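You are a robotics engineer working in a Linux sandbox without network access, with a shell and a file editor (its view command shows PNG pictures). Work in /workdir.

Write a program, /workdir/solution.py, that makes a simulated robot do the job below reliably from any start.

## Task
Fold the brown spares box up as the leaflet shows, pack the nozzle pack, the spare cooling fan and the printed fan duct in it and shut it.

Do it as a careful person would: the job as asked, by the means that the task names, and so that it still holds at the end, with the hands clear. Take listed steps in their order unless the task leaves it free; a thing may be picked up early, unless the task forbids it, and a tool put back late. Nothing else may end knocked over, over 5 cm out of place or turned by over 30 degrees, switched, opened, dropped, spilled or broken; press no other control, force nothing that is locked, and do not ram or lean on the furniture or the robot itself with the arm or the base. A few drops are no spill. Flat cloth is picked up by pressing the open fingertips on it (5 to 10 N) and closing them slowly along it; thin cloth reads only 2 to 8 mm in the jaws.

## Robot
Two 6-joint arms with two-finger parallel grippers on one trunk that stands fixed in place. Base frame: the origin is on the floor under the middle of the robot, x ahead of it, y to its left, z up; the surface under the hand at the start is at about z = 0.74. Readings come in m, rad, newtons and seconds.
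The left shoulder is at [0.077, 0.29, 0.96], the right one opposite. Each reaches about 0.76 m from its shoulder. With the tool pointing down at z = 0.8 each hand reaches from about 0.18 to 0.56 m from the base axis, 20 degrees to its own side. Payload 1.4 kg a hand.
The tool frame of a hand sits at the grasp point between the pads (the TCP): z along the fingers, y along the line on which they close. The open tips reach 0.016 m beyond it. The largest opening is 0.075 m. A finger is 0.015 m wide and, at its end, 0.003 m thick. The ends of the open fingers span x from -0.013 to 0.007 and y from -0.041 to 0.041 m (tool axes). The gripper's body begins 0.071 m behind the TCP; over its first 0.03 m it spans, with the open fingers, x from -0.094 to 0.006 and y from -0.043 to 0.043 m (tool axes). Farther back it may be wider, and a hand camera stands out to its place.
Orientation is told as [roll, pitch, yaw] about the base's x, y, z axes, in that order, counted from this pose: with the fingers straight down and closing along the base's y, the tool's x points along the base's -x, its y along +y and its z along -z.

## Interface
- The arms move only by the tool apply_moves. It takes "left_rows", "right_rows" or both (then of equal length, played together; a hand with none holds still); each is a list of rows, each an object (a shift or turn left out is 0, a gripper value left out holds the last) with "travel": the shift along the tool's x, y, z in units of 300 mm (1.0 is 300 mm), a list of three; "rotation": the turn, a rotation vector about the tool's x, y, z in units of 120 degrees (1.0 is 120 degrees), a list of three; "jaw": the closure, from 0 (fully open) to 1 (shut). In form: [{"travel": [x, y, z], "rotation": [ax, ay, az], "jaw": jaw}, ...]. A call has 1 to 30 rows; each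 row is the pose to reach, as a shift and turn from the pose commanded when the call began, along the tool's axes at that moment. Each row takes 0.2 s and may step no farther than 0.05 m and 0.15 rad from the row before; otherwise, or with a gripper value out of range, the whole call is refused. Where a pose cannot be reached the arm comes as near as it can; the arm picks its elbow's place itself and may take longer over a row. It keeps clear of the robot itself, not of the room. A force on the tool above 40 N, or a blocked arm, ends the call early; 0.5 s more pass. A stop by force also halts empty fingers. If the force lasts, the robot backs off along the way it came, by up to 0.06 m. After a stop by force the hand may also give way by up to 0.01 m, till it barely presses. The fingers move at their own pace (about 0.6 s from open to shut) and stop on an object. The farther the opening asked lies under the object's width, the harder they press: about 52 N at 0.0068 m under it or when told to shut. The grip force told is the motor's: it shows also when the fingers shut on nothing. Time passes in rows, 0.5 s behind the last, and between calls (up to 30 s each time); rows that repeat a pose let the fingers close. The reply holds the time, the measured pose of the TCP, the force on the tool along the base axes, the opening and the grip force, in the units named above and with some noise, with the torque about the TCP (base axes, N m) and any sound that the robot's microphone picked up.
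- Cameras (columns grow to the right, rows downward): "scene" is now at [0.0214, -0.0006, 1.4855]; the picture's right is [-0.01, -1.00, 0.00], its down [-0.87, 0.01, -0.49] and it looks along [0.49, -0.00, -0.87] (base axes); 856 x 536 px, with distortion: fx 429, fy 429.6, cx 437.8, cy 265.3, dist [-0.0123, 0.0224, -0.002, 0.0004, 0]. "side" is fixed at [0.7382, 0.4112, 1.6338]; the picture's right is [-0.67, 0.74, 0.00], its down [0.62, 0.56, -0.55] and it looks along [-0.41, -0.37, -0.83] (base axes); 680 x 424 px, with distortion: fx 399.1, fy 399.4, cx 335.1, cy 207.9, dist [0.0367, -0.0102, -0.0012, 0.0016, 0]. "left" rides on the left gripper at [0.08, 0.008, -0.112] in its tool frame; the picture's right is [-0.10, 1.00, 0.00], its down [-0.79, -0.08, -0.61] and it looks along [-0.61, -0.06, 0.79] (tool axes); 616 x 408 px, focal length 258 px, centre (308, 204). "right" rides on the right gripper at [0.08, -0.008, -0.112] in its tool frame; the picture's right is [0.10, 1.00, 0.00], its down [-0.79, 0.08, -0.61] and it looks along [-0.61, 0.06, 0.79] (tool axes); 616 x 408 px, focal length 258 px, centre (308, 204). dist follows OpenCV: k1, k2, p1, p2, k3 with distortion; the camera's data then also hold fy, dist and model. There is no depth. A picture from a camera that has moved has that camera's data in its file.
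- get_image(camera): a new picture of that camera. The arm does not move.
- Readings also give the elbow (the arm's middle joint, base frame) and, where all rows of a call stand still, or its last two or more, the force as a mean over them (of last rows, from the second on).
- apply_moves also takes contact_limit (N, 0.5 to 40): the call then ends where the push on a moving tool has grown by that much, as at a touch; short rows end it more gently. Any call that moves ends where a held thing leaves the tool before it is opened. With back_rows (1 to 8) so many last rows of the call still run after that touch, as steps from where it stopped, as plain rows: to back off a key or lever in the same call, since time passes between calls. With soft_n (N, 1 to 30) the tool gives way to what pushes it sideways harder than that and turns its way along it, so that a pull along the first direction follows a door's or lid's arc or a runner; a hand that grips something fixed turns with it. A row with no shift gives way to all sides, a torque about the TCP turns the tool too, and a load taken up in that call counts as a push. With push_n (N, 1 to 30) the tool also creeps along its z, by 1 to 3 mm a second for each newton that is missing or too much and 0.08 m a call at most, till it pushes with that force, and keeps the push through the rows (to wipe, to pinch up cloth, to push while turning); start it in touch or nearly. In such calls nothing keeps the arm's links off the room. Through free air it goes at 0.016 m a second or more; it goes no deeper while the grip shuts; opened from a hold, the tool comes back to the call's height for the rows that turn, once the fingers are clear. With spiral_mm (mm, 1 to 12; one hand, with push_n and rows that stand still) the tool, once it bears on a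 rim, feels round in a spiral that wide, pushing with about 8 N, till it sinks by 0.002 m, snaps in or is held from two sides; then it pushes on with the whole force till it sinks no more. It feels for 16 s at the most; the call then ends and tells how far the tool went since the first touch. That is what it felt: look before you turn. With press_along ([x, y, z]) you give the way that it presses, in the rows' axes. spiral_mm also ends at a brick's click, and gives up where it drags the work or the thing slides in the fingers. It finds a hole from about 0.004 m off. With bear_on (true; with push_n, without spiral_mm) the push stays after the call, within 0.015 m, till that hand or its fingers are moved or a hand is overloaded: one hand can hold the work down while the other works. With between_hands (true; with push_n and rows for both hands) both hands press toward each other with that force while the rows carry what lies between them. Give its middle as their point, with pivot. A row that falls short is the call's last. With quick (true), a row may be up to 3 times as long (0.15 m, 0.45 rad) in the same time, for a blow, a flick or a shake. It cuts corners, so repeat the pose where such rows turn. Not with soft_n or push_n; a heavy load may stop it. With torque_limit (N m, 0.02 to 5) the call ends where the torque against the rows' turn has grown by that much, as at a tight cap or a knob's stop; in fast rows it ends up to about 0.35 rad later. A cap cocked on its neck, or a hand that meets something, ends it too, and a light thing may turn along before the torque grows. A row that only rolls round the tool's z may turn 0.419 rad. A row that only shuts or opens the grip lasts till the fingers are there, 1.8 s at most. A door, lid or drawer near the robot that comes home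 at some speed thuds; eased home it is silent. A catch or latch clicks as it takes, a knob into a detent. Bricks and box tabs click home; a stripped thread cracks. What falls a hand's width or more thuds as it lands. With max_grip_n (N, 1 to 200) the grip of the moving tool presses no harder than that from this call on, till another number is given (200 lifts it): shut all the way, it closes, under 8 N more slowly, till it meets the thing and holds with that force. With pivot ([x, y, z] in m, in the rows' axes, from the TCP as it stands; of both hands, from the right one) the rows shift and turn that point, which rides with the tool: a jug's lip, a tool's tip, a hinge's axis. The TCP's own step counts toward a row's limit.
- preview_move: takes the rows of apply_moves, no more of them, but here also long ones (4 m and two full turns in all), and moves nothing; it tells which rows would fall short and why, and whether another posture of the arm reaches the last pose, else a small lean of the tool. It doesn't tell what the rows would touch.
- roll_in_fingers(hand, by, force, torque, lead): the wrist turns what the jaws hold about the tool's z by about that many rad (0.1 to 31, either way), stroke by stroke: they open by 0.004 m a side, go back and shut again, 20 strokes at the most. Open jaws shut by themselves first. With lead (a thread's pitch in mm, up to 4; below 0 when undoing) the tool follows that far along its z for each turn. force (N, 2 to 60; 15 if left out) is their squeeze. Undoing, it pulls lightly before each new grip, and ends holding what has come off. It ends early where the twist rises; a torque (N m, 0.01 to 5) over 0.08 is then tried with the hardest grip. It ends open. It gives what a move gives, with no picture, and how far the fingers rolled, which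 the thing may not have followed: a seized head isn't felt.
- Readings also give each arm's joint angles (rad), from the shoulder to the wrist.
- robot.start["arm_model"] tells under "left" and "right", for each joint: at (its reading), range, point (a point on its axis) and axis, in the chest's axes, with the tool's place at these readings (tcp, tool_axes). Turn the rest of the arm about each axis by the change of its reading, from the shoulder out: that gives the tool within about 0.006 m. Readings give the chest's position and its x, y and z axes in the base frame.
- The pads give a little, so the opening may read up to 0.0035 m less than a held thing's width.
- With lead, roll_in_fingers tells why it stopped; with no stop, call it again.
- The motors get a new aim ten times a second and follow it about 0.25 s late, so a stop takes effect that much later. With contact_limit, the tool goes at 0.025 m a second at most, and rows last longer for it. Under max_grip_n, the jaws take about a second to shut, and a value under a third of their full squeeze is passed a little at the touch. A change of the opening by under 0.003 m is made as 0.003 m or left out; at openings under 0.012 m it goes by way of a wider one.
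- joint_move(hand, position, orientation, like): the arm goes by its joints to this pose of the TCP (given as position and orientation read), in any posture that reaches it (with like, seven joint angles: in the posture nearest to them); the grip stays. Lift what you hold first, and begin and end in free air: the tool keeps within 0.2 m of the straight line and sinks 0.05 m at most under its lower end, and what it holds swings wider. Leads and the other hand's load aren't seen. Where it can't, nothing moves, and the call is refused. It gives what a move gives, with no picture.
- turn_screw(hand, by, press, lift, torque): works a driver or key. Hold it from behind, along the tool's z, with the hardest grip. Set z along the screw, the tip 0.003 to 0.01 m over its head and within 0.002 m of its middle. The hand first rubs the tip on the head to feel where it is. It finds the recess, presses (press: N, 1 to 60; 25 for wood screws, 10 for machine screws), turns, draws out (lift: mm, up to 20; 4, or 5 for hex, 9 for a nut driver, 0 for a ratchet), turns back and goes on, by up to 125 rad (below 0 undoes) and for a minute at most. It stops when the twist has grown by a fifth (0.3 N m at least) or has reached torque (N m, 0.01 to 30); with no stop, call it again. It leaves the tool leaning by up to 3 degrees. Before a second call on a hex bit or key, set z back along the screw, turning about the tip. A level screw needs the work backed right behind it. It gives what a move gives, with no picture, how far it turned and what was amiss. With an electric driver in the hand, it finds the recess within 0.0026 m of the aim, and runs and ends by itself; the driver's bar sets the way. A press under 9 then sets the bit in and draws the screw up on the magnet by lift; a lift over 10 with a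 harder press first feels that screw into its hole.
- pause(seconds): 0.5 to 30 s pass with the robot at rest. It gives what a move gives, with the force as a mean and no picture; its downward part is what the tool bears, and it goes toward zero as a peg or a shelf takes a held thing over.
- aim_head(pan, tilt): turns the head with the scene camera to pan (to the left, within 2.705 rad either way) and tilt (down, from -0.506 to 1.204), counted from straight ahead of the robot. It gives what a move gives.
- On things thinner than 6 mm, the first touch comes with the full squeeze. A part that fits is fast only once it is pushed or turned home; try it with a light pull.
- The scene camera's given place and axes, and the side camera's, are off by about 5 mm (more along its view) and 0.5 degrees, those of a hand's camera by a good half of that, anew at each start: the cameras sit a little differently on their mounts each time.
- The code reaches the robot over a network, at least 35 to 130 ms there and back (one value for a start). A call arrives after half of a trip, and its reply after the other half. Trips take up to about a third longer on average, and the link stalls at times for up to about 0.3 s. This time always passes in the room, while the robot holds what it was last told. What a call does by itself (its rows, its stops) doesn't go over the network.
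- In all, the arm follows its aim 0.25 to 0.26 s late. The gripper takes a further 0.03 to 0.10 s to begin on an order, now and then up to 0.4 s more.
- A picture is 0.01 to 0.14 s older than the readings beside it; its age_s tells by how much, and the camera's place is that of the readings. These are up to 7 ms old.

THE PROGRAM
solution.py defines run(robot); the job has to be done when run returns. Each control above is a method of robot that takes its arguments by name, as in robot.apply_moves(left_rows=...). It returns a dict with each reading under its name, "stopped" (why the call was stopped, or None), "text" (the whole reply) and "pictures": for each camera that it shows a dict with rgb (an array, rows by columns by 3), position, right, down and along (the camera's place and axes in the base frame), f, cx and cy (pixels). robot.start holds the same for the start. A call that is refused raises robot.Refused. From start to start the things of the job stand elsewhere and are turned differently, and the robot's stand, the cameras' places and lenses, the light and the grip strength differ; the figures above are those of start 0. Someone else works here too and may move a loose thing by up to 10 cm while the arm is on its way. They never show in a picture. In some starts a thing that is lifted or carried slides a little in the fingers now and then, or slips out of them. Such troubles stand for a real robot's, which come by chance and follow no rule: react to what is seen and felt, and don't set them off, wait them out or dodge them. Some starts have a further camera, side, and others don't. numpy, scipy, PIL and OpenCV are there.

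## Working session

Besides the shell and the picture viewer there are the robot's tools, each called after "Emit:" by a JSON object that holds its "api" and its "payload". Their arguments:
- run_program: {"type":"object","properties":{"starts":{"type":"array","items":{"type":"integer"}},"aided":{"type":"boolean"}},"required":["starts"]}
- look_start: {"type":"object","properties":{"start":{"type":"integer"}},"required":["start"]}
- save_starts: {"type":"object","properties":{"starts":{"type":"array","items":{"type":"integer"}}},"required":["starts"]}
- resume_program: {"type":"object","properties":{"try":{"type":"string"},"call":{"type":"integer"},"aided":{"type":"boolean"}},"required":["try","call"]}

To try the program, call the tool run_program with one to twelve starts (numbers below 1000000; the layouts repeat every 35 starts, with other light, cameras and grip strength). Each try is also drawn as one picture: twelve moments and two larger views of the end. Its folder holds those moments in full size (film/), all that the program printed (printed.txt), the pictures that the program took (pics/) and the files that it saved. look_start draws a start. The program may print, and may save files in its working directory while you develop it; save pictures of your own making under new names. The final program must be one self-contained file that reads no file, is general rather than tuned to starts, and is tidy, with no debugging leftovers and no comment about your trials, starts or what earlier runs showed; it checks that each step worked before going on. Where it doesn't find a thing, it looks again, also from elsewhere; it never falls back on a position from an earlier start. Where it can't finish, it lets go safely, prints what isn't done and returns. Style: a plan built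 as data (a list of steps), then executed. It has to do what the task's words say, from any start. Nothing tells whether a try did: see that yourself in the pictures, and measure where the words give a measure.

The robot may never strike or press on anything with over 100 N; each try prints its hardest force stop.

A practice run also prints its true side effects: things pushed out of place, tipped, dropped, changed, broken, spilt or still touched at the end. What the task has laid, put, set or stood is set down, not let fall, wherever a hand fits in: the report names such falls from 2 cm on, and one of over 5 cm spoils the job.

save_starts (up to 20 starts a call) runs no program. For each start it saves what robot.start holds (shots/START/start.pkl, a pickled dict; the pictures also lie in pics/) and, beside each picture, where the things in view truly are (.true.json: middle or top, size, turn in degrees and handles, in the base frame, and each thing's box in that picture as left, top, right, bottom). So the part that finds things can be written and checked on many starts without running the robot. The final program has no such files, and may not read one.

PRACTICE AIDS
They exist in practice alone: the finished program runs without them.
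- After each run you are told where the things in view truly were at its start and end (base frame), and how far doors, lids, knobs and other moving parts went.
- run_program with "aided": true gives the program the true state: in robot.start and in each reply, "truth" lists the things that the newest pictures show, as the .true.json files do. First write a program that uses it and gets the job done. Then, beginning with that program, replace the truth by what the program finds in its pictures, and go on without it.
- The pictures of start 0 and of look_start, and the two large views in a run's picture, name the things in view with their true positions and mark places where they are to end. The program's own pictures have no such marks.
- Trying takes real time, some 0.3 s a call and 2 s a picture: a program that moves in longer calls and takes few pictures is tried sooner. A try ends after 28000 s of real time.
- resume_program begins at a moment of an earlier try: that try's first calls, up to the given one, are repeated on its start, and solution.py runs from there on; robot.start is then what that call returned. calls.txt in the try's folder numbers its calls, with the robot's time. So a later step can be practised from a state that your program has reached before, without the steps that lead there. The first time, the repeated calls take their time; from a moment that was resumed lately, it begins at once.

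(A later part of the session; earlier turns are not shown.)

Emit:
{"api": "run_program", "payload": {"starts": [87,82,84,125,128,105,106,107,108,109,110,111], "aided": true}}

```text
start 87: the program ran to its end; ended at 1725 s after 594 calls; force stops 1, the hardest at 40 N; side effects: none; picture: runs/093_start87/film.png
truly, at the start (base frame, m): brown spares box middle [0.494, 0.134, 0.741], turned 25.0 degrees; nozzle pack middle [0.429, -0.167, 0.758], turned 25.0 degrees; brown spares box inside top [0.494, 0.136, 0.743], turned 25.0 degrees; spare cooling fan middle [0.5, -0.321, 0.759], turned 25.0 degrees; printed fan duct middle [0.464, -0.244, 0.759], turned 25.0 degrees; brown spares box left back ear middle [0.354, 0.172, 0.741], turned to 0.0 degrees (shut 90.0, open 0.0); brown spares box left side middle [0.394, 0.087, 0.741], turned to -0.0 degrees (shut 90.0, open 0.0); brown spares box left front ear middle [0.434, 0.001, 0.741], turned to -0.0 degrees (shut 90.0, open 0.0); brown spares box left lid wing middle [0.325, 0.26, 0.741], turned to 0.0 degrees (shut 90.0, open 0.0); spares order board middle [0.466, -0.249, 0.744], turned 25.0 degrees; brown spares box back wall middle [0.455, 0.219, 0.741], turned to -0.0 degrees (shut 90.0, open 0.0); brown spares box lid middle [0.417, 0.299, 0.741], turned to -0.0 degrees (shut 90.0, open 0.0); brown spares box front wall middle [0.534, 0.049, 0.741], turned to -0.0 degrees (shut 90.0, open 0.0); brown spares box wall top middle [0.546, 0.024, 0.741], turned to -0.0 degrees (shut 90.0, open 0.0); brown spares box inner wall middle [0.557, -0.001, 0.741], turned to 0.0 degrees (shut 90.0, open 0.0); brown spares box lid flap middle [0.382, 0.375, 0.741], turned to 0.0 degrees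 (shut 90.0, open 0.0)
truly, at the end (base frame, m): brown spares box middle [0.416, 0.123, 0.741], turned 0.0 degrees; nozzle pack middle [0.417, 0.097, 0.752], turned 180.0 degrees; brown spares box inside top [0.416, 0.125, 0.743], turned 0.0 degrees; spare cooling fan middle [0.448, 0.151, 0.753], turned 90.0 degrees; printed fan duct middle [0.385, 0.164, 0.753], turned -179.0 degrees; brown spares box left back ear middle [0.357, 0.189, 0.766], turned to 89.4 degrees (shut 90.0, open 0.0); spares order board middle [0.467, -0.249, 0.744], turned 25.0 degrees; brown spares box back wall middle [0.416, 0.193, 0.766], turned to 87.6 degrees (shut 90.0, open 0.0); brown spares box right back ear middle [0.475, 0.189, 0.766], turned to 89.4 degrees (shut 90.0, open 0.0); brown spares box left lid wing middle [0.337, 0.128, 0.77], turned to 100.4 degrees (shut 90.0, open 0.0); brown spares box lid middle [0.416, 0.13, 0.789], turned to 94.1 degrees (shut 90.0, open 0.0); brown spares box left side middle [0.329, 0.123, 0.766], turned to 89.8 degrees (shut 90.0, open 0.0)
truly, parts that move: brown spares box left back ear turns from 90 (shut) to 0 (open) degrees: 0 at the start, -12.4 to 153.8 on the way, 89.4 at the end; brown spares box left side turns from 90 (shut) to 0 (open) degrees: -0 at the start, -0 to 140.5 on the way, 89.8 at the end; brown spares box left front ear turns from 90 (shut) to 0 (open) degrees: -0 at the start, -12.4 to 154.5 on the way, 89.6 at the end; brown spares box left lid wing turns from 90 (shut) to 0 (open) degrees: 0 at the start, 0 to 169 on the way, 100.4 at the end; brown spares box back wall turns from 90 (shut) to 0 (open) degrees: -0 at the start, -1 to 90.6 on the way, 87.6 at the end; brown spares box lid turns from 90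 (shut) to 0 (open) degrees: -0 at the start, -0 to 95.2 on the way, 94.1 at the end; brown spares box front wall turns from 90 (shut) to 0 (open) degrees: -0 at the start, -0.1 to 91.4 on the way, 89.4 at the end; brown spares box wall top turns from 90 (shut) to 0 (open) degrees: -0 at the start, -0 to 94.2 on the way, 92 at the end
fold an ear in: a move fell short
fold an ear in: a move fell short
fold an ear in: the right arm finds no free way
roll the front wall over till its tabs click: the tabs are not in their slots

start 82: the program ran to its end; ended at 1654 s after 537 calls; force stops 0; side effects: none; picture: runs/093_start82/film.png
truly, at the start (base frame, m): brown spares box middle [0.452, 0.287, 0.741], turned 16.0 degrees; nozzle pack middle [0.468, -0.05, 0.758], turned 56.0 degrees; brown spares box inside top [0.451, 0.289, 0.743], turned 16.0 degrees; spare cooling fan middle [0.609, -0.146, 0.759], turned 56.0 degrees; printed fan duct middle [0.539, -0.098, 0.759], turned 56.0 degrees; brown spares box left side middle [0.345, 0.257, 0.741], turned to -0.0 degrees (shut 90.0, open 0.0); brown spares box left front ear middle [0.371, 0.166, 0.741], turned to -0.0 degrees (shut 90.0, open 0.0); brown spares box left back ear middle [0.32, 0.347, 0.741], turned to 0.0 degrees (shut 90.0, open 0.0); brown spares box front wall middle [0.478, 0.197, 0.741], turned to -0.0 degrees (shut 90.0, open 0.0); brown spares box wall top middle [0.485, 0.17, 0.741], turned to -0.0 degrees (shut 90.0, open 0.0); brown spares box inner wall middle [0.493, 0.144, 0.741], turned to -0.0 degrees (shut 90.0, open 0.0); brown spares box back wall middle [0.426, 0.378, 0.741], turned to -0.0 degrees (shut 90.0, open 0.0); brown spares box left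 lid wing middle [0.304, 0.438, 0.741], turned to 0.0 degrees (shut 90.0, open 0.0); brown spares box right side middle [0.559, 0.318, 0.741], turned to -0.0 degrees (shut 90.0, open 0.0); brown spares box right front ear middle [0.585, 0.227, 0.741], turned to -0.0 degrees (shut 90.0, open 0.0); brown spares box lid middle [0.402, 0.463, 0.741], turned to 0.0 degrees (shut 90.0, open 0.0)
truly, at the end (base frame, m): brown spares box middle [0.393, 0.135, 0.741], turned 1.0 degrees; nozzle pack middle [0.394, 0.114, 0.752], turned -179.0 degrees; brown spares box inside top [0.393, 0.137, 0.743], turned 1.0 degrees; spare cooling fan middle [0.424, 0.173, 0.753], turned 92.0 degrees; printed fan duct middle [0.361, 0.175, 0.753], turned -177.0 degrees; brown spares box left back ear middle [0.332, 0.2, 0.766], turned to 89.4 degrees (shut 90.0, open 0.0); brown spares box back wall middle [0.391, 0.205, 0.766], turned to 87.7 degrees (shut 90.0, open 0.0); brown spares box right back ear middle [0.451, 0.202, 0.766], turned to 89.4 degrees (shut 90.0, open 0.0); brown spares box lid middle [0.392, 0.142, 0.787], turned to 95.1 degrees (shut 90.0, open 0.0); brown spares box left lid wing middle [0.314, 0.139, 0.769], turned to 100.5 degrees (shut 90.0, open 0.0); brown spares box left side middle [0.306, 0.134, 0.766], turned to 89.8 degrees (shut 90.0, open 0.0); brown spares box right lid wing middle [0.471, 0.142, 0.769], turned to 99.9 degrees (shut 90.0, open 0.0); brown spares box right side middle [0.479, 0.137, 0.766], turned to 89.8 degrees (shut 90.0, open 0.0)
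truly, parts that move: brown spares box left side turns from 90 (shut) to 0 (open) degrees: -0 at the start, -0 to 144.4 on the way, 89.8 at the end; brown spares box left front ear turns from 90 (shut) to 0 (open) degrees: -0 at the start, -23 to 154.1 on the way, 89.6 at the end; brown spares box left back ear turns from 90 (shut) to 0 (open) degrees: 0 at the start, -23 to 154.8 on the way, 89.4 at the end; brown spares box front wall turns from 90 (shut) to 0 (open) degrees: -0 at the start, -0.2 to 90.7 on the way, 89.4 at the end; brown spares box wall top turns from 90 (shut) to 0 (open) degrees: -0 at the start, -0.3 to 93.9 on the way, 91.5 at the end; brown spares box inner wall turns from 90 (shut) to 0 (open) degrees: -0 at the start, -0 to 155 on the way, 87.6 at the end; brown spares box back wall turns from 90 (shut) to 0 (open) degrees: -0 at the start, -1.1 to 90.6 on the way, 87.7 at the end; brown spares box left lid wing turns from 90 (shut) to 0 (open) degrees: 0 at the start, 0 to 169.2 on the way, 100.5 at the end
pack the nozzle pack: stopped in row 11 (right hand): the held thing left the tool; the commanded pose is now the measured one

start 84: the program ran to its end; ended at 1689 s after 534 calls; force stops 0; side effects: none; picture: runs/093_start84/film.png
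truly, at the start (base frame, m): brown spares box middle [0.494, 0.179, 0.741], turned -2.0 degrees; nozzle pack middle [0.726, -0.103, 0.758], turned -86.0 degrees; brown spares box inside top [0.494, 0.181, 0.743], turned -2.0 degrees; spare cooling fan middle [0.556, -0.114, 0.759], turned -86.0 degrees; printed fan duct middle [0.641, -0.109, 0.759], turned -86.0 degrees; brown spares box left side middle [0.383, 0.184, 0.741], turned to -0.0 degrees (shut 90.0, open 0.0); brown spares box left front ear middle [0.379, 0.089, 0.741], turned to -0.0 degrees (shut 90.0, open 0.0); brown spares box left back ear middle [0.387, 0.277, 0.741], turned to 0.0 degrees (shut 90.0, open 0.0); brown spares box front wall middle [0.49, 0.086, 0.741], turned to -0.0 degrees (shut 90.0, open 0.0); brown spares box back wall middle [0.498, 0.273, 0.741], turned to -0.0 degrees (shut 90.0, open 0.0); brown spares box wall top middle [0.489, 0.058, 0.741], turned to -0.0 degrees (shut 90.0, open 0.0); brown spares box left lid wing middle [0.401, 0.368, 0.741], turned to 0.0 degrees (shut 90.0, open 0.0); brown spares box inner wall middle [0.488, 0.03, 0.741], turned to 0.0 degrees (shut 90.0, open 0.0); brown spares box lid middle [0.501, 0.361, 0.741], turned to -0.0 degrees (shut 90.0, open 0.0); brown spares box right side middle [0.605, 0.175, 0.741], turned to -0.0 degrees (shut 90.0, open 0.0); brown spares box right front ear middle [0.601, 0.08, 0.741], turned to -0.0 degrees (shut 90.0, open 0.0)
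truly, at the end (base frame, m): brown spares box middle [0.456, 0.141, 0.741], turned 0.0 degrees; nozzle pack middle [0.457, 0.113, 0.752], turned 0.0 degrees; brown spares box inside top [0.456, 0.143, 0.743], turned 0.0 degrees; spare cooling fan middle [0.49, 0.17, 0.753], turned 1.0 degrees; printed fan duct middle [0.426, 0.176, 0.753], turned 0.0 degrees; brown spares box left back ear middle [0.397, 0.207, 0.766], turned to 89.5 degrees (shut 90.0, open 0.0); brown spares box back wall middle [0.456, 0.211, 0.766], turned to 87.6 degrees (shut 90.0, open 0.0); brown spares box left lid wing middle [0.377, 0.146, 0.77], turned to 98.5 degrees (shut 90.0, open 0.0); brown spares box left side middle [0.369, 0.141, 0.766], turned to 89.8 degrees (shut 90.0, open 0.0); brown spares box right back ear middle [0.515, 0.207, 0.766], turned to 89.4 degrees (shut 90.0, open 0.0); brown spares box lid middle [0.456, 0.148, 0.788], turned to 94.2 degrees (shut 90.0, open 0.0)
truly, parts that move: brown spares box left side turns from 90 (shut) to 0 (open) degrees: -0 at the start, -0 to 147.1 on the way, 89.8 at the end; brown spares box left front ear turns from 90 (shut) to 0 (open) degrees: -0 at the start, -25.5 to 152.3 on the way, 89.6 at the end; brown spares box left back ear turns from 90 (shut) to 0 (open) degrees: 0 at the start, -25.9 to 154.7 on the way, 89.5 at the end; brown spares box front wall turns from 90 (shut) to 0 (open) degrees: -0 at the start, -2.2 to 90.7 on the way, 89.4 at the end; brown spares box back wall turns from 90 (shut) to 0 (open) degrees: -0 at the start, -0.5 to 90.6 on the way, 87.6 at the end; brown spares box wall top turns from 90 (shut) to 0 (open) degrees: -0 at the start, -4.2 to 93.9 on the way, 91.4 at the end; brown spares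 box left lid wing turns from 90 (shut) to 0 (open) degrees: 0 at the start, 0 to 165.5 on the way, 98.5 at the end; brown spares box inner wall turns from 90 (shut) to 0 (open) degrees: 0 at the start, 0 to 154.7 on the way, 87.8 at the end

start 125: the program ran to its end; ended at 1519 s after 482 calls; force stops 0; side effects: none; picture: runs/093_start125/film.png
truly, at the start (base frame, m): brown spares box middle [0.383, 0.153, 0.741], turned 21.0 degrees; nozzle pack middle [0.484, -0.141, 0.758], turned 49.0 degrees; brown spares box inside top [0.382, 0.155, 0.743], turned 21.0 degrees; spare cooling fan middle [0.612, -0.253, 0.759], turned 49.0 degrees; printed fan duct middle [0.548, -0.197, 0.759], turned 49.0 degrees; brown spares box left side middle [0.279, 0.114, 0.741], turned to 0.0 degrees (shut 90.0, open 0.0); brown spares box left back ear middle [0.246, 0.201, 0.741], turned to 0.0 degrees (shut 90.0, open 0.0); brown spares box back wall middle [0.35, 0.241, 0.741], turned to -0.0 degrees (shut 90.0, open 0.0); brown spares box left front ear middle [0.312, 0.025, 0.741], turned to -0.0 degrees (shut 90.0, open 0.0); brown spares box front wall middle [0.416, 0.065, 0.741], turned to -0.0 degrees (shut 90.0, open 0.0); brown spares box wall top middle [0.426, 0.039, 0.741], turned to -0.0 degrees (shut 90.0, open 0.0); brown spares box left lid wing middle [0.224, 0.291, 0.741], turned to 0.0 degrees (shut 90.0, open 0.0); brown spares box inner wall middle [0.435, 0.014, 0.741], turned to -0.0 degrees (shut 90.0, open 0.0); brown spares box lid middle [0.319, 0.324, 0.741], turned to -0.0 degrees (shut 90.0, open 0.0); brown spares box right side middle [0.487, 0.192, 0.741], turned to -0.0 degrees (shut 90.0, open 0.0);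 brown spares box right back ear middle [0.454, 0.279, 0.741], turned to 0.0 degrees (shut 90.0, open 0.0)
truly, at the end (base frame, m): brown spares box middle [0.404, 0.15, 0.741], turned 2.0 degrees; nozzle pack middle [0.407, 0.128, 0.752], turned 179.0 degrees; brown spares box inside top [0.404, 0.152, 0.743], turned 2.0 degrees; spare cooling fan middle [0.433, 0.171, 0.753], turned 92.0 degrees; printed fan duct middle [0.371, 0.191, 0.753], turned -178.0 degrees; brown spares box left back ear middle [0.343, 0.214, 0.766], turned to 89.4 degrees (shut 90.0, open 0.0); brown spares box back wall middle [0.402, 0.22, 0.766], turned to 87.7 degrees (shut 90.0, open 0.0); brown spares box right back ear middle [0.461, 0.218, 0.766], turned to 89.4 degrees (shut 90.0, open 0.0); brown spares box lid middle [0.404, 0.157, 0.787], turned to 95.3 degrees (shut 90.0, open 0.0); brown spares box left lid wing middle [0.325, 0.153, 0.769], turned to 100.1 degrees (shut 90.0, open 0.0); brown spares box left side middle [0.318, 0.147, 0.766], turned to 89.8 degrees (shut 90.0, open 0.0); brown spares box right lid wing middle [0.483, 0.158, 0.769], turned to 100.3 degrees (shut 90.0, open 0.0); brown spares box right side middle [0.491, 0.153, 0.766], turned to 89.8 degrees (shut 90.0, open 0.0)
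truly, parts that move: brown spares box left side turns from 90 (shut) to 0 (open) degrees: 0 at the start, 0 to 143.5 on the way, 89.8 at the end; brown spares box left back ear turns from 90 (shut) to 0 (open) degrees: 0 at the start, -16.4 to 153.9 on the way, 89.4 at the end; brown spares box back wall turns from 90 (shut) to 0 (open) degrees: -0 at the start, -1.6 to 90.6 on the way, 87.7 at the end; brown spares box left front ear turns from 90 (shut) to 0 (open) degrees: -0 at the start, -16.1 to 154.5 on the way, 89.6 at the end; brown spares box front wall turns from 90 (shut) to 0 (open) degrees: -0 at the start, -0.3 to 90.6 on the way, 89.4 at the end; brown spares box wall top turns from 90 (shut) to 0 (open) degrees: -0 at the start, -0.2 to 93.9 on the way, 91.9 at the end; brown spares box left lid wing turns from 90 (shut) to 0 (open) degrees: 0 at the start, 0 to 168.5 on the way, 100.1 at the end; brown spares box inner wall turns from 90 (shut) to 0 (open) degrees: -0 at the start, -0 to 154.9 on the way, 87.3 at the end

start 128: the program ran to its end; ended at 1469 s after 489 calls; force stops 0; side effects: none; picture: runs/093_start128/film.png
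truly, at the start (base frame, m): brown spares box middle [0.432, 0.263, 0.741], turned -28.0 degrees; nozzle pack middle [0.557, -0.033, 0.758], turned -45.0 degrees; brown spares box inside top [0.433, 0.264, 0.743], turned -28.0 degrees; spare cooling fan middle [0.437, -0.153, 0.759], turned -45.0 degrees; printed fan duct middle [0.497, -0.093, 0.759], turned -45.0 degrees; brown spares box wall top middle [0.376, 0.155, 0.741], turned to -0.0 degrees (shut 90.0, open 0.0); brown spares box front wall middle [0.389, 0.18, 0.741], turned to -0.0 degrees (shut 90.0, open 0.0); brown spares box inner wall middle [0.363, 0.131, 0.741], turned to 0.0 degrees (shut 90.0, open 0.0); brown spares box left front ear middle [0.29, 0.23, 0.741], turned to -0.0 degrees (shut 90.0, open 0.0); brown spares box left side middle [0.334, 0.314, 0.741], turned to -0.0 degrees (shut 90.0, open 0.0); brown spares box right front ear middle [0.486, 0.127, 0.741], turned to -0.0 degrees (shut 90.0, open 0.0); brown spares box right side middle [0.531, 0.211, 0.741], turned to -0.0 degrees (shut 90.0, open 0.0); brown spares box back wall middle [0.476, 0.346, 0.741], turned to -0.0 degrees (shut 90.0, open 0.0); brown spares box left back ear middle [0.377, 0.397, 0.741], turned to 0.0 degrees (shut 90.0, open 0.0); brown spares box right back ear middle [0.574, 0.294, 0.741], turned to 0.0 degrees (shut 90.0, open 0.0); brown spares box lid middle [0.517, 0.424, 0.741], turned to -0.0 degrees (shut 90.0, open 0.0)
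truly, at the end (base frame, m): brown spares box middle [0.397, 0.141, 0.741], turned 2.0 degrees; nozzle pack middle [0.394, 0.116, 0.752], turned 2.0 degrees; brown spares box inside top [0.397, 0.143, 0.743], turned 2.0 degrees; spare cooling fan middle [0.432, 0.162, 0.753], turned 0.0 degrees; printed fan duct middle [0.367, 0.174, 0.753], turned 91.0 degrees; brown spares box left back ear middle [0.337, 0.206, 0.766], turned to 89.4 degrees (shut 90.0, open 0.0); brown spares box back wall middle [0.395, 0.211, 0.766], turned to 87.6 degrees (shut 90.0, open 0.0); brown spares box right back ear middle [0.455, 0.209, 0.766], turned to 89.4 degrees (shut 90.0, open 0.0); brown spares box lid middle [0.397, 0.148, 0.787], turned to 95.3 degrees (shut 90.0, open 0.0); brown spares box left lid wing middle [0.318, 0.144, 0.769], turned to 99.6 degrees (shut 90.0, open 0.0); brown spares box left side middle [0.311, 0.139, 0.766], turned to 89.8 degrees (shut 90.0, open 0.0); brown spares box right lid wing middle [0.477, 0.148, 0.769], turned to 98.2 degrees (shut 90.0, open 0.0); brown spares box right side middle [0.484, 0.144, 0.766], turned to 89.8 degrees (shut 90.0, open 0.0)
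truly, parts that move: brown spares box wall top turns from 90 (shut) to 0 (open) degrees: -0 at the start, -0.2 to 94.3 on the way, 92.2 at the end; brown spares box front wall turns from 90 (shut) to 0 (open) degrees: -0 at the start, -0.1 to 90.6 on the way, 89.4 at the end; brown spares box inner wall turns from 90 (shut) to 0 (open) degrees: 0 at the start, 0 to 155 on the way, 87 at the end; brown spares box left front ear turns from 90 (shut) to 0 (open) degrees: -0 at the start, -15.4 to 154 on the way, 89.6 at the end; brown spares box left side turns from 90 (shut) to 0 (open) degrees: -0 at the start, -0 to 141.7 on the way, 89.8 at the end; brown spares box right front ear turns from 90 (shut) to 0 (open) degrees: -0 at the start, -18.8 to 154.1 on the way, 89.6 at the end; brown spares box right side turns from 90 (shut) to 0 (open) degrees: -0 at the start, -0 to 144.8 on the way, 89.8 at the end; brown spares box back wall turns from 90 (shut) to 0 (open) degrees: -0 at the start, -2.3 to 90.6 on the way, 87.6 at the end

start 105: the program ran to its end; ended at 1469 s after 488 calls; force stops 0; side effects: none; picture: runs/093_start105/film.png
truly, at the start (base frame, m): brown spares box middle [0.389, 0.134, 0.741], turned -5.0 degrees; nozzle pack middle [0.34, -0.228, 0.758], turned 111.0 degrees; brown spares box inside top [0.389, 0.136, 0.743], turned -5.0 degrees; spare cooling fan middle [0.499, -0.167, 0.759], turned 111.0 degrees; printed fan duct middle [0.42, -0.198, 0.759], turned 111.0 degrees; brown spares box left front ear middle [0.27, 0.049, 0.741], turned to -0.0 degrees (shut 90.0, open 0.0); brown spares box left side middle [0.278, 0.144, 0.741], turned to -0.0 degrees (shut 90.0, open 0.0); spares order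 board middle [0.424, -0.196, 0.744], turned 111.0 degrees; brown spares box front wall middle [0.381, 0.041, 0.741], turned to -0.0 degrees (shut 90.0, open 0.0); brown spares box left back ear middle [0.286, 0.237, 0.741], turned to 0.0 degrees (shut 90.0, open 0.0); brown spares box wall top middle [0.379, 0.013, 0.741], turned to -0.0 degrees (shut 90.0, open 0.0); brown spares box inner wall middle [0.376, -0.014, 0.741], turned to 0.0 degrees (shut 90.0, open 0.0); brown spares box back wall middle [0.397, 0.228, 0.741], turned to -0.0 degrees (shut 90.0, open 0.0); brown spares box left lid wing middle [0.305, 0.327, 0.741], turned to 0.0 degrees (shut 90.0, open 0.0); brown spares box right front ear middle [0.491, 0.03, 0.741], turned to -0.0 degrees (shut 90.0, open 0.0); brown spares box right side middle [0.5, 0.125, 0.741], turned to -0.0 degrees (shut 90.0, open 0.0)
truly, at the end (base frame, m): brown spares box middle [0.399, 0.147, 0.741], turned 1.0 degrees; nozzle pack middle [0.398, 0.124, 0.752], turned -180.0 degrees; brown spares box inside top [0.399, 0.148, 0.743], turned 1.0 degrees; spare cooling fan middle [0.431, 0.191, 0.753], turned -179.0 degrees; printed fan duct middle [0.365, 0.175, 0.753], turned -180.0 degrees; brown spares box left back ear middle [0.339, 0.212, 0.766], turned to 89.5 degrees (shut 90.0, open 0.0); brown spares box back wall middle [0.398, 0.217, 0.766], turned to 87.6 degrees (shut 90.0, open 0.0); brown spares box right back ear middle [0.457, 0.213, 0.766], turned to 89.4 degrees (shut 90.0, open 0.0); brown spares box lid middle [0.399, 0.154, 0.787], turned to 95.3 degrees (shut 90.0, open 0.0); brown spares box left lid wing middle [0.32, 0.15, 0.769], turned to 99.6 degrees (shut 90.0, open 0.0); spares order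 board middle [0.44, -0.191, 0.744], turned 111.0 degrees; brown spares box left side middle [0.313, 0.145, 0.766], turned to 89.8 degrees (shut 90.0, open 0.0); yellow towel middle [0.625, 0.639, 0.765], its own corners [[0.655, 0.739, 0.748], [0.555, 0.658, 0.741], [0.599, 0.518, 0.743], [0.674, 0.686, 0.755]], 20% lying open; brown spares box right lid wing middle [0.478, 0.153, 0.769], turned to 99.9 degrees (shut 90.0, open 0.0); brown spares box right side middle [0.486, 0.148, 0.766], turned to 89.8 degrees (shut 90.0, open 0.0)
truly, parts that move: brown spares box left front ear turns from 90 (shut) to 0 (open) degrees: -0 at the start, -16.4 to 154.4 on the way, 89.6 at the end; brown spares box left side turns from 90 (shut) to 0 (open) degrees: -0 at the start, -0 to 143.6 on the way, 89.8 at the end; brown spares box front wall turns from 90 (shut) to 0 (open) degrees: -0 at the start, -3.6 to 90.9 on the way, 89.4 at the end; brown spares box left back ear turns from 90 (shut) to 0 (open) degrees: 0 at the start, -16.7 to 154.8 on the way, 89.5 at the end; brown spares box wall top turns from 90 (shut) to 0 (open) degrees: -0 at the start, -0 to 92.9 on the way, 91.3 at the end; brown spares box inner wall turns from 90 (shut) to 0 (open) degrees: 0 at the start, 0 to 154.7 on the way, 87.9 at the end; brown spares box back wall turns from 90 (shut) to 0 (open) degrees: -0 at the start, -0.6 to 90.6 on the way, 87.6 at the end; brown spares box left lid wing turns from 90 (shut) to 0 (open) degrees: 0 at the start, 0 to 167.8 on the way, 99.6 at the end

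start 106: the program ran to its end; ended at 1535 s after 493 calls; force stops 0; side effects: none; picture: runs/093_start106/film.png
truly, at the start (base frame, m): brown spares box middle [0.401, 0.177, 0.741], turned 36.0 degrees; nozzle pack middle [0.455, -0.187, 0.758], turned 83.0 degrees; brown spares box inside top [0.4, 0.178, 0.743], turned 36.0 degrees; spare cooling fan middle [0.624, -0.209, 0.759], turned 83.0 degrees; printed fan duct middle [0.539, -0.198, 0.759], turned 83.0 degrees; brown spares box left side middle [0.311, 0.112, 0.741], turned to 0.0 degrees (shut 90.0, open 0.0); brown spares box left back ear middle [0.256, 0.187, 0.741], turned to 0.0 degrees (shut 90.0, open 0.0); brown spares box left front ear middle [0.367, 0.035, 0.741], turned to -0.0 degrees (shut 90.0, open 0.0); brown spares box left lid wing middle [0.211, 0.268, 0.741], turned to 0.0 degrees (shut 90.0, open 0.0); brown spares box back wall middle [0.346, 0.253, 0.741], turned to -0.0 degrees (shut 90.0, open 0.0); brown spares box front wall middle [0.456, 0.101, 0.741], turned to -0.0 degrees (shut 90.0, open 0.0); brown spares box wall top middle [0.472, 0.079, 0.741], turned to -0.0 degrees (shut 90.0, open 0.0); brown spares box inner wall middle [0.488, 0.056, 0.741], turned to -0.0 degrees (shut 90.0, open 0.0); brown spares box lid middle [0.294, 0.324, 0.741], turned to -0.0 degrees (shut 90.0, open 0.0); brown spares box right side middle [0.491, 0.242, 0.741], turned to -0.0 degrees (shut 90.0, open 0.0); brown spares box right back ear middle [0.436, 0.318, 0.741], turned to 0.0 degrees (shut 90.0, open 0.0)
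truly, at the end (base frame, m): brown spares box middle [0.399, 0.135, 0.741], turned 1.0 degrees; nozzle pack middle [0.399, 0.109, 0.752], turned -179.0 degrees; brown spares box inside top [0.399, 0.136, 0.743], turned 1.0 degrees; spare cooling fan middle [0.429, 0.169, 0.753], turned -179.0 degrees; printed fan duct middle [0.367, 0.176, 0.753], turned -179.0 degrees; brown spares box left back ear middle [0.338, 0.199, 0.766], turned to 90.2 degrees (shut 90.0, open 0.0); brown spares box back wall middle [0.397, 0.205, 0.766], turned to 87.7 degrees (shut 90.0, open 0.0); brown spares box right back ear middle [0.456, 0.201, 0.766], turned to 90.2 degrees (shut 90.0, open 0.0); brown spares box lid middle [0.398, 0.142, 0.787], turned to 95.2 degrees (shut 90.0, open 0.0); brown spares box left lid wing middle [0.32, 0.138, 0.769], turned to 99.5 degrees (shut 90.0, open 0.0); brown spares box left side middle [0.312, 0.133, 0.766], turned to 89.8 degrees (shut 90.0, open 0.0); brown spares box right lid wing middle [0.478, 0.141, 0.769], turned to 98.9 degrees (shut 90.0, open 0.0)
truly, parts that move: brown spares box left side turns from 90 (shut) to 0 (open) degrees: 0 at the start, 0 to 148.4 on the way, 89.8 at the end; brown spares box left back ear turns from 90 (shut) to 0 (open) degrees: 0 at the start, -27.8 to 154.3 on the way, 90.2 at the end; brown spares box left front ear turns from 90 (shut) to 0 (open) degrees: -0 at the start, -27.8 to 154 on the way, 89.6 at the end; brown spares box left lid wing turns from 90 (shut) to 0 (open) degrees: 0 at the start, 0 to 167.8 on the way, 99.5 at the end; brown spares box back wall turns from 90 (shut) to 0 (open) degrees: -0 at the start, -1.3 to 90.6 on the way, 87.7 at the end; brown spares box front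 wall turns from 90 (shut) to 0 (open) degrees: -0 at the start, -0.1 to 90.7 on the way, 89.4 at the end; brown spares box wall top turns from 90 (shut) to 0 (open) degrees: -0 at the start, -0 to 94 on the way, 91.7 at the end; brown spares box inner wall turns from 90 (shut) to 0 (open) degrees: -0 at the start, -0 to 154.7 on the way, 87.5 at the end

start 107: the program ran to its end; ended at 1585 s after 503 calls; force stops 0; side effects: none; picture: runs/093_start107/film.png
truly, at the start (base frame, m): brown spares box middle [0.508, 0.158, 0.741], turned 13.0 degrees; nozzle pack middle [0.513, -0.148, 0.758], turned 64.0 degrees; brown spares box inside top [0.507, 0.16, 0.743], turned 13.0 degrees; spare cooling fan middle [0.665, -0.223, 0.759], turned 64.0 degrees; printed fan duct middle [0.589, -0.186, 0.759], turned 64.0 degrees; brown spares box left side middle [0.399, 0.134, 0.741], turned to -0.0 degrees (shut 90.0, open 0.0); brown spares box left back ear middle [0.379, 0.225, 0.741], turned to 0.0 degrees (shut 90.0, open 0.0); brown spares box left front ear middle [0.42, 0.041, 0.741], turned to -0.0 degrees (shut 90.0, open 0.0); brown spares box left lid wing middle [0.369, 0.317, 0.741], turned to 0.0 degrees (shut 90.0, open 0.0); brown spares box back wall middle [0.487, 0.25, 0.741], turned to -0.0 degrees (shut 90.0, open 0.0); brown spares box front wall middle [0.528, 0.067, 0.741], turned to -0.0 degrees (shut 90.0, open 0.0); spares order board middle [0.594, -0.188, 0.744], turned 64.0 degrees; brown spares box wall top middle [0.534, 0.039, 0.741], turned to -0.0 degrees (shut 90.0, open 0.0); brown spares box inner wall middle [0.54, 0.013, 0.741], turned to -0.0 degrees (shut 90.0, open 0.0); brown spares box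 lid middle [0.468, 0.336, 0.741], turned to 0.0 degrees (shut 90.0, open 0.0); brown spares box right side middle [0.616, 0.182, 0.741], turned to -0.0 degrees (shut 90.0, open 0.0)
truly, at the end (base frame, m): brown spares box middle [0.452, 0.146, 0.741], turned -1.0 degrees; nozzle pack middle [0.451, 0.118, 0.752], turned 178.0 degrees; brown spares box inside top [0.452, 0.148, 0.743], turned -1.0 degrees; spare cooling fan middle [0.488, 0.188, 0.753], turned 179.0 degrees; printed fan duct middle [0.424, 0.189, 0.753], turned 178.0 degrees; brown spares box left back ear middle [0.395, 0.213, 0.766], turned to 89.4 degrees (shut 90.0, open 0.0); brown spares box back wall middle [0.454, 0.216, 0.766], turned to 87.7 degrees (shut 90.0, open 0.0); brown spares box left lid wing middle [0.374, 0.153, 0.769], turned to 99.2 degrees (shut 90.0, open 0.0); brown spares box left side middle [0.366, 0.148, 0.766], turned to 89.8 degrees (shut 90.0, open 0.0); brown spares box right back ear middle [0.513, 0.21, 0.766], turned to 89.4 degrees (shut 90.0, open 0.0); brown spares box lid middle [0.453, 0.153, 0.787], turned to 95.3 degrees (shut 90.0, open 0.0)
truly, parts that move: brown spares box left side turns from 90 (shut) to 0 (open) degrees: -0 at the start, -0 to 141.5 on the way, 89.8 at the end; brown spares box left back ear turns from 90 (shut) to 0 (open) degrees: 0 at the start, -15.4 to 154.1 on the way, 89.4 at the end; brown spares box left front ear turns from 90 (shut) to 0 (open) degrees: -0 at the start, -15.4 to 152.9 on the way, 89.6 at the end; brown spares box left lid wing turns from 90 (shut) to 0 (open) degrees: 0 at the start, 0 to 167 on the way, 99.2 at the end; brown spares box back wall turns from 90 (shut) to 0 (open) degrees: -0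 at the start, -0.5 to 90.6 on the way, 87.7 at the end; brown spares box front wall turns from 90 (shut) to 0 (open) degrees: -0 at the start, -0.9 to 91.2 on the way, 89.4 at the end; brown spares box wall top turns from 90 (shut) to 0 (open) degrees: -0 at the start, -1.3 to 93.2 on the way, 91.2 at the end; brown spares box inner wall turns from 90 (shut) to 0 (open) degrees: -0 at the start, -0 to 154.8 on the way, 88 at the end

start 108: the program ran to its end; ended at 720 s after 248 calls; force stops 1, the hardest at 40 N; side effects: none; picture: runs/093_start108/film.png
truly, at the start (base frame, m): brown spares box middle [0.449, 0.172, 0.741], turned 13.0 degrees; nozzle pack middle [0.397, -0.201, 0.758], turned 97.0 degrees; brown spares box inside top [0.448, 0.173, 0.743], turned 13.0 degrees; spare cooling fan middle [0.566, -0.18, 0.759], turned 97.0 degrees; printed fan duct middle [0.482, -0.191, 0.759], turned 97.0 degrees; brown spares box left front ear middle [0.361, 0.055, 0.741], turned to -0.0 degrees (shut 90.0, open 0.0); brown spares box left side middle [0.34, 0.147, 0.741], turned to -0.0 degrees (shut 90.0, open 0.0); spares order board middle [0.487, -0.19, 0.744], turned 97.0 degrees; brown spares box front wall middle [0.469, 0.08, 0.741], turned to -0.0 degrees (shut 90.0, open 0.0); brown spares box left back ear middle [0.32, 0.238, 0.741], turned to 0.0 degrees (shut 90.0, open 0.0); brown spares box wall top middle [0.475, 0.053, 0.741], turned to -0.0 degrees (shut 90.0, open 0.0); brown spares box inner wall middle [0.481, 0.026, 0.741], turned to -0.0 degrees (shut 90.0, open 0.0); brown spares box back wall middle [0.428, 0.263, 0.741], turned to -0.0 degrees (shut 90.0, open 0.0); brown spares box left lid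 wing middle [0.31, 0.33, 0.741], turned to 0.0 degrees (shut 90.0, open 0.0); brown spares box right front ear middle [0.578, 0.103, 0.741], turned to -0.0 degrees (shut 90.0, open 0.0); brown spares box right side middle [0.557, 0.196, 0.741], turned to -0.0 degrees (shut 90.0, open 0.0)
truly, at the end (base frame, m): brown spares box middle [0.422, 0.22, 0.742], turned -9.0 degrees; nozzle pack middle [0.397, -0.201, 0.758], turned 97.0 degrees; brown spares box inside top [0.422, 0.222, 0.743], turned -9.0 degrees; spare cooling fan middle [0.566, -0.18, 0.759], turned 97.0 degrees; printed fan duct middle [0.482, -0.191, 0.759], turned 97.0 degrees; brown spares box right front ear middle [0.469, 0.139, 0.767], turned to 76.0 degrees (shut 90.0, open 0.0); brown spares box front wall middle [0.408, 0.127, 0.742], turned to -0.3 degrees (shut 90.0, open 0.0); brown spares box inner wall middle [0.4, 0.082, 0.761], turned to 52.1 degrees (shut 90.0, open 0.0); brown spares box right side middle [0.508, 0.207, 0.766], turned to 88.7 degrees (shut 90.0, open 0.0); brown spares box wall top middle [0.403, 0.1, 0.742], turned to 0.6 degrees (shut 90.0, open 0.0); brown spares box left front ear middle [0.353, 0.164, 0.768], turned to 89.0 degrees (shut 90.0, open 0.0); brown spares box left side middle [0.335, 0.234, 0.766], turned to 85.4 degrees (shut 90.0, open 0.0); brown spares box right back ear middle [0.536, 0.293, 0.766], turned to -30.7 degrees (shut 90.0, open 0.0); brown spares box back wall middle [0.437, 0.313, 0.742], turned to 0.1 degrees (shut 90.0, open 0.0); brown spares box left back ear middle [0.35, 0.326, 0.766], turned to 0.7 degrees (shut 90.0, open 0.0); brown spares box lid middle [0.45, 0.4, 0.741], turned to 0.0 degrees (shut 90.0, open 0.0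)
truly, parts that move: brown spares box left front ear turns from 90 (shut) to 0 (open) degrees: -0 at the start, -14.6 to 149.7 on the way, 89 at the end; brown spares box left side turns from 90 (shut) to 0 (open) degrees: -0 at the start, -0 to 143.1 on the way, 85.4 at the end; brown spares box front wall turns from 90 (shut) to 0 (open) degrees: -0 at the start, -1.6 to 0.2 on the way, -0.3 at the end; brown spares box left back ear turns from 90 (shut) to 0 (open) degrees: 0 at the start, -14.8 to 0.8 on the way, 0.7 at the end; brown spares box wall top turns from 90 (shut) to 0 (open) degrees: -0 at the start, -0.7 to 10.3 on the way, 0.6 at the end; brown spares box inner wall turns from 90 (shut) to 0 (open) degrees: -0 at the start, -0 to 95.9 on the way, 52.1 at the end; brown spares box back wall turns from 90 (shut) to 0 (open) degrees: -0 at the start, -0.1 to 0.4 on the way, 0.1 at the end; brown spares box left lid wing turns from 90 (shut) to 0 (open) degrees: 0 at the start, 0 to 0 on the way, 0 at the end
fold an ear in: the right arm finds no free way
fold an ear in: the right arm finds no free way
fold an ear in: the right arm finds no free way
fold an ear in: the right arm finds no free way
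fold an ear in: the right arm finds no free way
fold an ear in: the right arm finds no free way

start 109: the program ran to its end; ended at 714 s after 239 calls; force stops 0; side effects: none; picture: runs/093_start109/film.png
truly, at the start (base frame, m): brown spares box middle [0.504, 0.226, 0.741], turned 3.0 degrees; nozzle pack middle [0.531, -0.103, 0.758], turned -39.0 degrees; brown spares box inside top [0.504, 0.228, 0.743], turned 3.0 degrees; spare cooling fan middle [0.424, -0.236, 0.759], turned -39.0 degrees; printed fan duct middle [0.478, -0.169, 0.759], turned -39.0 degrees; brown spares box left side middle [0.393, 0.22, 0.741], turned to -0.0 degrees (shut 90.0, open 0.0); brown spares box left front ear middle [0.399, 0.125, 0.741], turned to -0.0 degrees (shut 90.0, open 0.0); brown spares box left back ear middle [0.388, 0.313, 0.741], turned to 0.0 degrees (shut 90.0, open 0.0); brown spares box front wall middle [0.51, 0.133, 0.741], turned to -0.0 degrees (shut 90.0, open 0.0); brown spares box wall top middle [0.511, 0.105, 0.741], turned to -0.0 degrees (shut 90.0, open 0.0); brown spares box inner wall middle [0.513, 0.078, 0.741], turned to -0.0 degrees (shut 90.0, open 0.0); brown spares box back wall middle [0.499, 0.32, 0.741], turned to -0.0 degrees (shut 90.0, open 0.0); brown spares box left lid wing middle [0.393, 0.406, 0.741], turned to 0.0 degrees (shut 90.0, open 0.0); brown spares box lid middle [0.494, 0.408, 0.741], turned to 0.0 degrees (shut 90.0, open 0.0); brown spares box right side middle [0.615, 0.233, 0.741], turned to -0.0 degrees (shut 90.0, open 0.0); brown spares box right front ear middle [0.62, 0.138, 0.741], turned to -0.0 degrees (shut 90.0, open 0.0)
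truly, at the end (base frame, m): brown spares box middle [0.419, 0.222, 0.742], turned -6.0 degrees; nozzle pack middle [0.531, -0.103, 0.758], turned -39.0 degrees; brown spares box inside top [0.419, 0.224, 0.743], turned -6.0 degrees; spare cooling fan middle [0.424, -0.236, 0.759], turned -39.0 degrees; printed fan duct middle [0.478, -0.169, 0.759], turned -39.0 degrees; brown spares box right front ear middle [0.471, 0.145, 0.767], turned to 78.4 degrees (shut 90.0, open 0.0); brown spares box front wall middle [0.41, 0.129, 0.742], turned to -0.0 degrees (shut 90.0, open 0.0); brown spares box inner wall middle [0.406, 0.084, 0.761], turned to 53.7 degrees (shut 90.0, open 0.0); brown spares box right side middle [0.506, 0.214, 0.766], turned to 88.3 degrees (shut 90.0, open 0.0); brown spares box wall top middle [0.407, 0.101, 0.742], turned to 0.4 degrees (shut 90.0, open 0.0); brown spares box left front ear middle [0.355, 0.162, 0.767], turned to 88.6 degrees (shut 90.0, open 0.0); brown spares box left side middle [0.332, 0.23, 0.766], turned to 88.0 degrees (shut 90.0, open 0.0); brown spares box right back ear middle [0.528, 0.302, 0.766], turned to -28.6 degrees (shut 90.0, open 0.0); brown spares box back wall middle [0.428, 0.315, 0.741], turned to 0.0 degrees (shut 90.0, open 0.0); brown spares box left back ear middle [0.336, 0.323, 0.766], turned to -11.8 degrees (shut 90.0, open 0.0); brown spares box lid middle [0.437, 0.403, 0.741], turned to 0.0 degrees (shut 90.0, open 0.0)
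truly, parts that move: brown spares box left side turns from 90 (shut) to 0 (open) degrees: -0 at the start, -0 to 147.7 on the way, 88 at the end; brown spares box left front ear turns from 90 (shut) to 0 (open) degrees: -0 at the start, -26.8 to 149.6 on the way, 88.6 at the end; brown spares box left back ear turns from 90 (shut) to 0 (open) degrees: 0 at the start, -27.2 to 0.1 on the way, -11.8 at the end; brown spares box front wall turns from 90 (shut) to 0 (open) degrees: -0 at the start, -3 to 0.1 on the way, -0 at the end; brown spares box wall top turns from 90 (shut) to 0 (open) degrees: -0 at the start, -0 to 9.9 on the way, 0.4 at the end; brown spares box inner wall turns from 90 (shut) to 0 (open) degrees: -0 at the start, -0 to 96.7 on the way, 53.7 at the end; brown spares box back wall turns from 90 (shut) to 0 (open) degrees: -0 at the start, -0.2 to 0.8 on the way, 0 at the end; brown spares box left lid wing turns from 90 (shut) to 0 (open) degrees: 0 at the start, 0 to 0 on the way, 0 at the end
fold an ear in: the right arm finds no free way
fold an ear in: the right arm finds no free way
fold an ear in: the right arm finds no free way
fold an ear in: the right arm finds no free way
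fold an ear in: the right arm finds no free way
fold an ear in: the right arm finds no free way

start 110: the program ran to its end; ended at 1426 s after 478 calls; force stops 0; side effects: none; picture: runs/093_start110/film.png
truly, at the start (base frame, m): brown spares box middle [0.444, 0.228, 0.741], turned 25.0 degrees; nozzle pack middle [0.614, -0.171, 0.758], turned -78.0 degrees; brown spares box inside top [0.443, 0.23, 0.743], turned 25.0 degrees; spare cooling fan middle [0.447, -0.205, 0.759], turned -78.0 degrees; printed fan duct middle [0.53, -0.188, 0.759], turned -78.0 degrees; brown spares box left side middle [0.343, 0.181, 0.741], turned to 0.0 degrees (shut 90.0, open 0.0); brown spares box left front ear middle [0.383, 0.095, 0.741], turned to -0.0 degrees (shut 90.0, open 0.0); brown spares box left back ear middle [0.304, 0.266, 0.741], turned to 0.0 degrees (shut 90.0, open 0.0); brown spares box front wall middle [0.483, 0.143, 0.741], turned to -0.0 degrees (shut 90.0, open 0.0); brown spares box wall top middle [0.495, 0.118, 0.741], turned to -0.0 degrees (shut 90.0, open 0.0); brown spares box inner wall middle [0.506, 0.093, 0.741], turned to -0.0 degrees (shut 90.0, open 0.0); brown spares box back wall middle [0.404, 0.313, 0.741], turned to -0.0 degrees (shut 90.0, open 0.0); brown spares box left lid wing middle [0.275, 0.354, 0.741], turned to 0.0 degrees (shut 90.0, open 0.0); brown spares box lid middle [0.367, 0.394, 0.741], turned to -0.0 degrees (shut 90.0, open 0.0); brown spares box right side middle [0.545, 0.275, 0.741], turned to -0.0 degrees (shut 90.0, open 0.0); brown spares box right front ear middle [0.584, 0.188, 0.741], turned to -0.0 degrees (shut 90.0, open 0.0)
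truly, at the end (base frame, m): brown spares box middle [0.394, 0.134, 0.741], turned 2.0 degrees; nozzle pack middle [0.403, 0.098, 0.752], turned 4.0 degrees; brown spares box inside top [0.394, 0.136, 0.743], turned 2.0 degrees; spare cooling fan middle [0.426, 0.156, 0.753], turned 2.0 degrees; printed fan duct middle [0.36, 0.171, 0.753], turned 92.0 degrees; brown spares box left back ear middle [0.332, 0.197, 0.766], turned to 89.8 degrees (shut 90.0, open 0.0); brown spares box back wall middle [0.391, 0.204, 0.766], turned to 87.6 degrees (shut 90.0, open 0.0); brown spares box right back ear middle [0.45, 0.202, 0.766], turned to 89.5 degrees (shut 90.0, open 0.0); brown spares box lid middle [0.394, 0.141, 0.788], turned to 94.2 degrees (shut 90.0, open 0.0); brown spares box left lid wing middle [0.314, 0.135, 0.77], turned to 96.7 degrees (shut 90.0, open 0.0); brown spares box left side middle [0.307, 0.13, 0.766], turned to 89.8 degrees (shut 90.0, open 0.0); brown spares box right lid wing middle [0.472, 0.142, 0.77], turned to 100.2 degrees (shut 90.0, open 0.0); brown spares box right side middle [0.48, 0.138, 0.766], turned to 89.8 degrees (shut 90.0, open 0.0)
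truly, parts that move: brown spares box left side turns from 90 (shut) to 0 (open) degrees: 0 at the start, 0 to 142.9 on the way, 89.8 at the end; brown spares box left front ear turns from 90 (shut) to 0 (open) degrees: -0 at the start, -18 to 154.3 on the way, 89.6 at the end; brown spares box left back ear turns from 90 (shut) to 0 (open) degrees: 0 at the start, -18 to 154.4 on the way, 89.8 at the end; brown spares box front wall turns from 90 (shut) to 0 (open) degrees: -0 at the start, -0.2 to 90.6 on the way, 89.4 at the end; brown spares box wall top turns from 90 (shut) to 0 (open) degrees: -0 at the start, -0.2 to 93.6 on the way, 91.6 at the end; brown spares box inner wall turns from 90 (shut) to 0 (open) degrees: -0 at the start, -0 to 155 on the way, 87.6 at the end; brown spares box back wall turns from 90 (shut) to 0 (open) degrees: -0 at the start, -1.7 to 90.6 on the way, 87.6 at the end; brown spares box left lid wing turns from 90 (shut) to 0 (open) degrees: 0 at the start, 0 to 162.7 on the way, 96.7 at the end

start 111: the program ran to its end; ended at 1499 s after 499 calls; force stops 1, the hardest at 40 N; side effects: none; picture: runs/093_start111/film.png
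truly, at the start (base frame, m): brown spares box middle [0.509, 0.134, 0.741], turned 7.0 degrees; nozzle pack middle [0.643, -0.327, 0.758], turned 151.0 degrees; brown spares box inside top [0.509, 0.135, 0.743], turned 7.0 degrees; spare cooling fan middle [0.726, -0.178, 0.759], turned 151.0 degrees; printed fan duct middle [0.684, -0.253, 0.759], turned 151.0 degrees; brown spares box left side middle [0.399, 0.12, 0.741], turned to -0.0 degrees (shut 90.0, open 0.0); brown spares box left front ear middle [0.411, 0.026, 0.741], turned to -0.0 degrees (shut 90.0, open 0.0); brown spares box left back ear middle [0.388, 0.213, 0.741], turned to 0.0 degrees (shut 90.0, open 0.0); brown spares box front wall middle [0.521, 0.041, 0.741], turned to -0.0 degrees (shut 90.0, open 0.0); brown spares box wall top middle [0.524, 0.013, 0.741], turned to -0.0 degrees (shut 90.0, open 0.0); brown spares box inner wall middle [0.528, -0.014, 0.741], turned to 0.0 degrees (shut 90.0, open 0.0); brown spares box back wall middle [0.498, 0.227, 0.741], turned to -0.0 degrees (shut 90.0, open 0.0); brown spares box left lid wing middle [0.387, 0.305, 0.741], turned to 0.0 degrees (shut 90.0, open 0.0); brown spares box lid middle [0.487, 0.315, 0.741], turned to -0.0 degrees (shut 90.0, open 0.0); brown spares box right side middle [0.62, 0.147, 0.741], turned to -0.0 degrees (shut 90.0, open 0.0); brown spares box right front ear middle [0.631, 0.053, 0.741], turned to -0.0 degrees (shut 90.0, open 0.0)
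truly, at the end (base frame, m): brown spares box middle [0.454, 0.142, 0.741], turned 1.0 degrees; nozzle pack middle [0.434, 0.124, 0.752], turned -178.0 degrees; brown spares box inside top [0.454, 0.144, 0.743], turned 1.0 degrees; spare cooling fan middle [0.484, 0.182, 0.753], turned -89.0 degrees; printed fan duct middle [0.423, 0.181, 0.753], turned -174.0 degrees; brown spares box left back ear middle [0.393, 0.207, 0.766], turned to 89.4 degrees (shut 90.0, open 0.0); brown spares box back wall middle [0.452, 0.213, 0.766], turned to 87.7 degrees (shut 90.0, open 0.0); brown spares box left lid wing middle [0.374, 0.146, 0.769], turned to 99.2 degrees (shut 90.0, open 0.0); brown spares box right back ear middle [0.512, 0.209, 0.766], turned to 89.4 degrees (shut 90.0, open 0.0); brown spares box left side middle [0.367, 0.141, 0.766], turned to 89.8 degrees (shut 90.0, open 0.0); brown spares box lid middle [0.453, 0.149, 0.787], turned to 95.3 degrees (shut 90.0, open 0.0)
truly, parts that move: brown spares box left side turns from 90 (shut) to 0 (open) degrees: -0 at the start, -0 to 140.8 on the way, 89.8 at the end; brown spares box left front ear turns from 90 (shut) to 0 (open) degrees: -0 at the start, -13 to 154.7 on the way, 89.6 at the end; brown spares box left back ear turns from 90 (shut) to 0 (open) degrees: 0 at the start, -13 to 154.5 on the way, 89.4 at the end; brown spares box front wall turns from 90 (shut) to 0 (open) degrees: -0 at the start, -0.2 to 91.7 on the way, 89.4 at the end; brown spares box wall top turns from 90 (shut) to 0 (open) degrees: -0 at the start, -0.2 to 93.7 on the way, 91.7 at the end; brown spares box inner wall turns from 90 (shut) to 0 (open) degrees: 0 at the start, 0 to 154.7 on the way, 87.5 at the end; brown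 spares box back wall turns from 90 (shut) to 0 (open) degrees: -0 at the start, -0.5 to 90.6 on the way, 87.7 at the end; brown spares box left lid wing turns from 90 (shut) to 0 (open) degrees: 0 at the start, 0 to 166.7 on the way, 99.2 at the end
fold an ear in: the right arm finds no free way
pack the nozzle pack: the fingers have missed the nozzle pack
```

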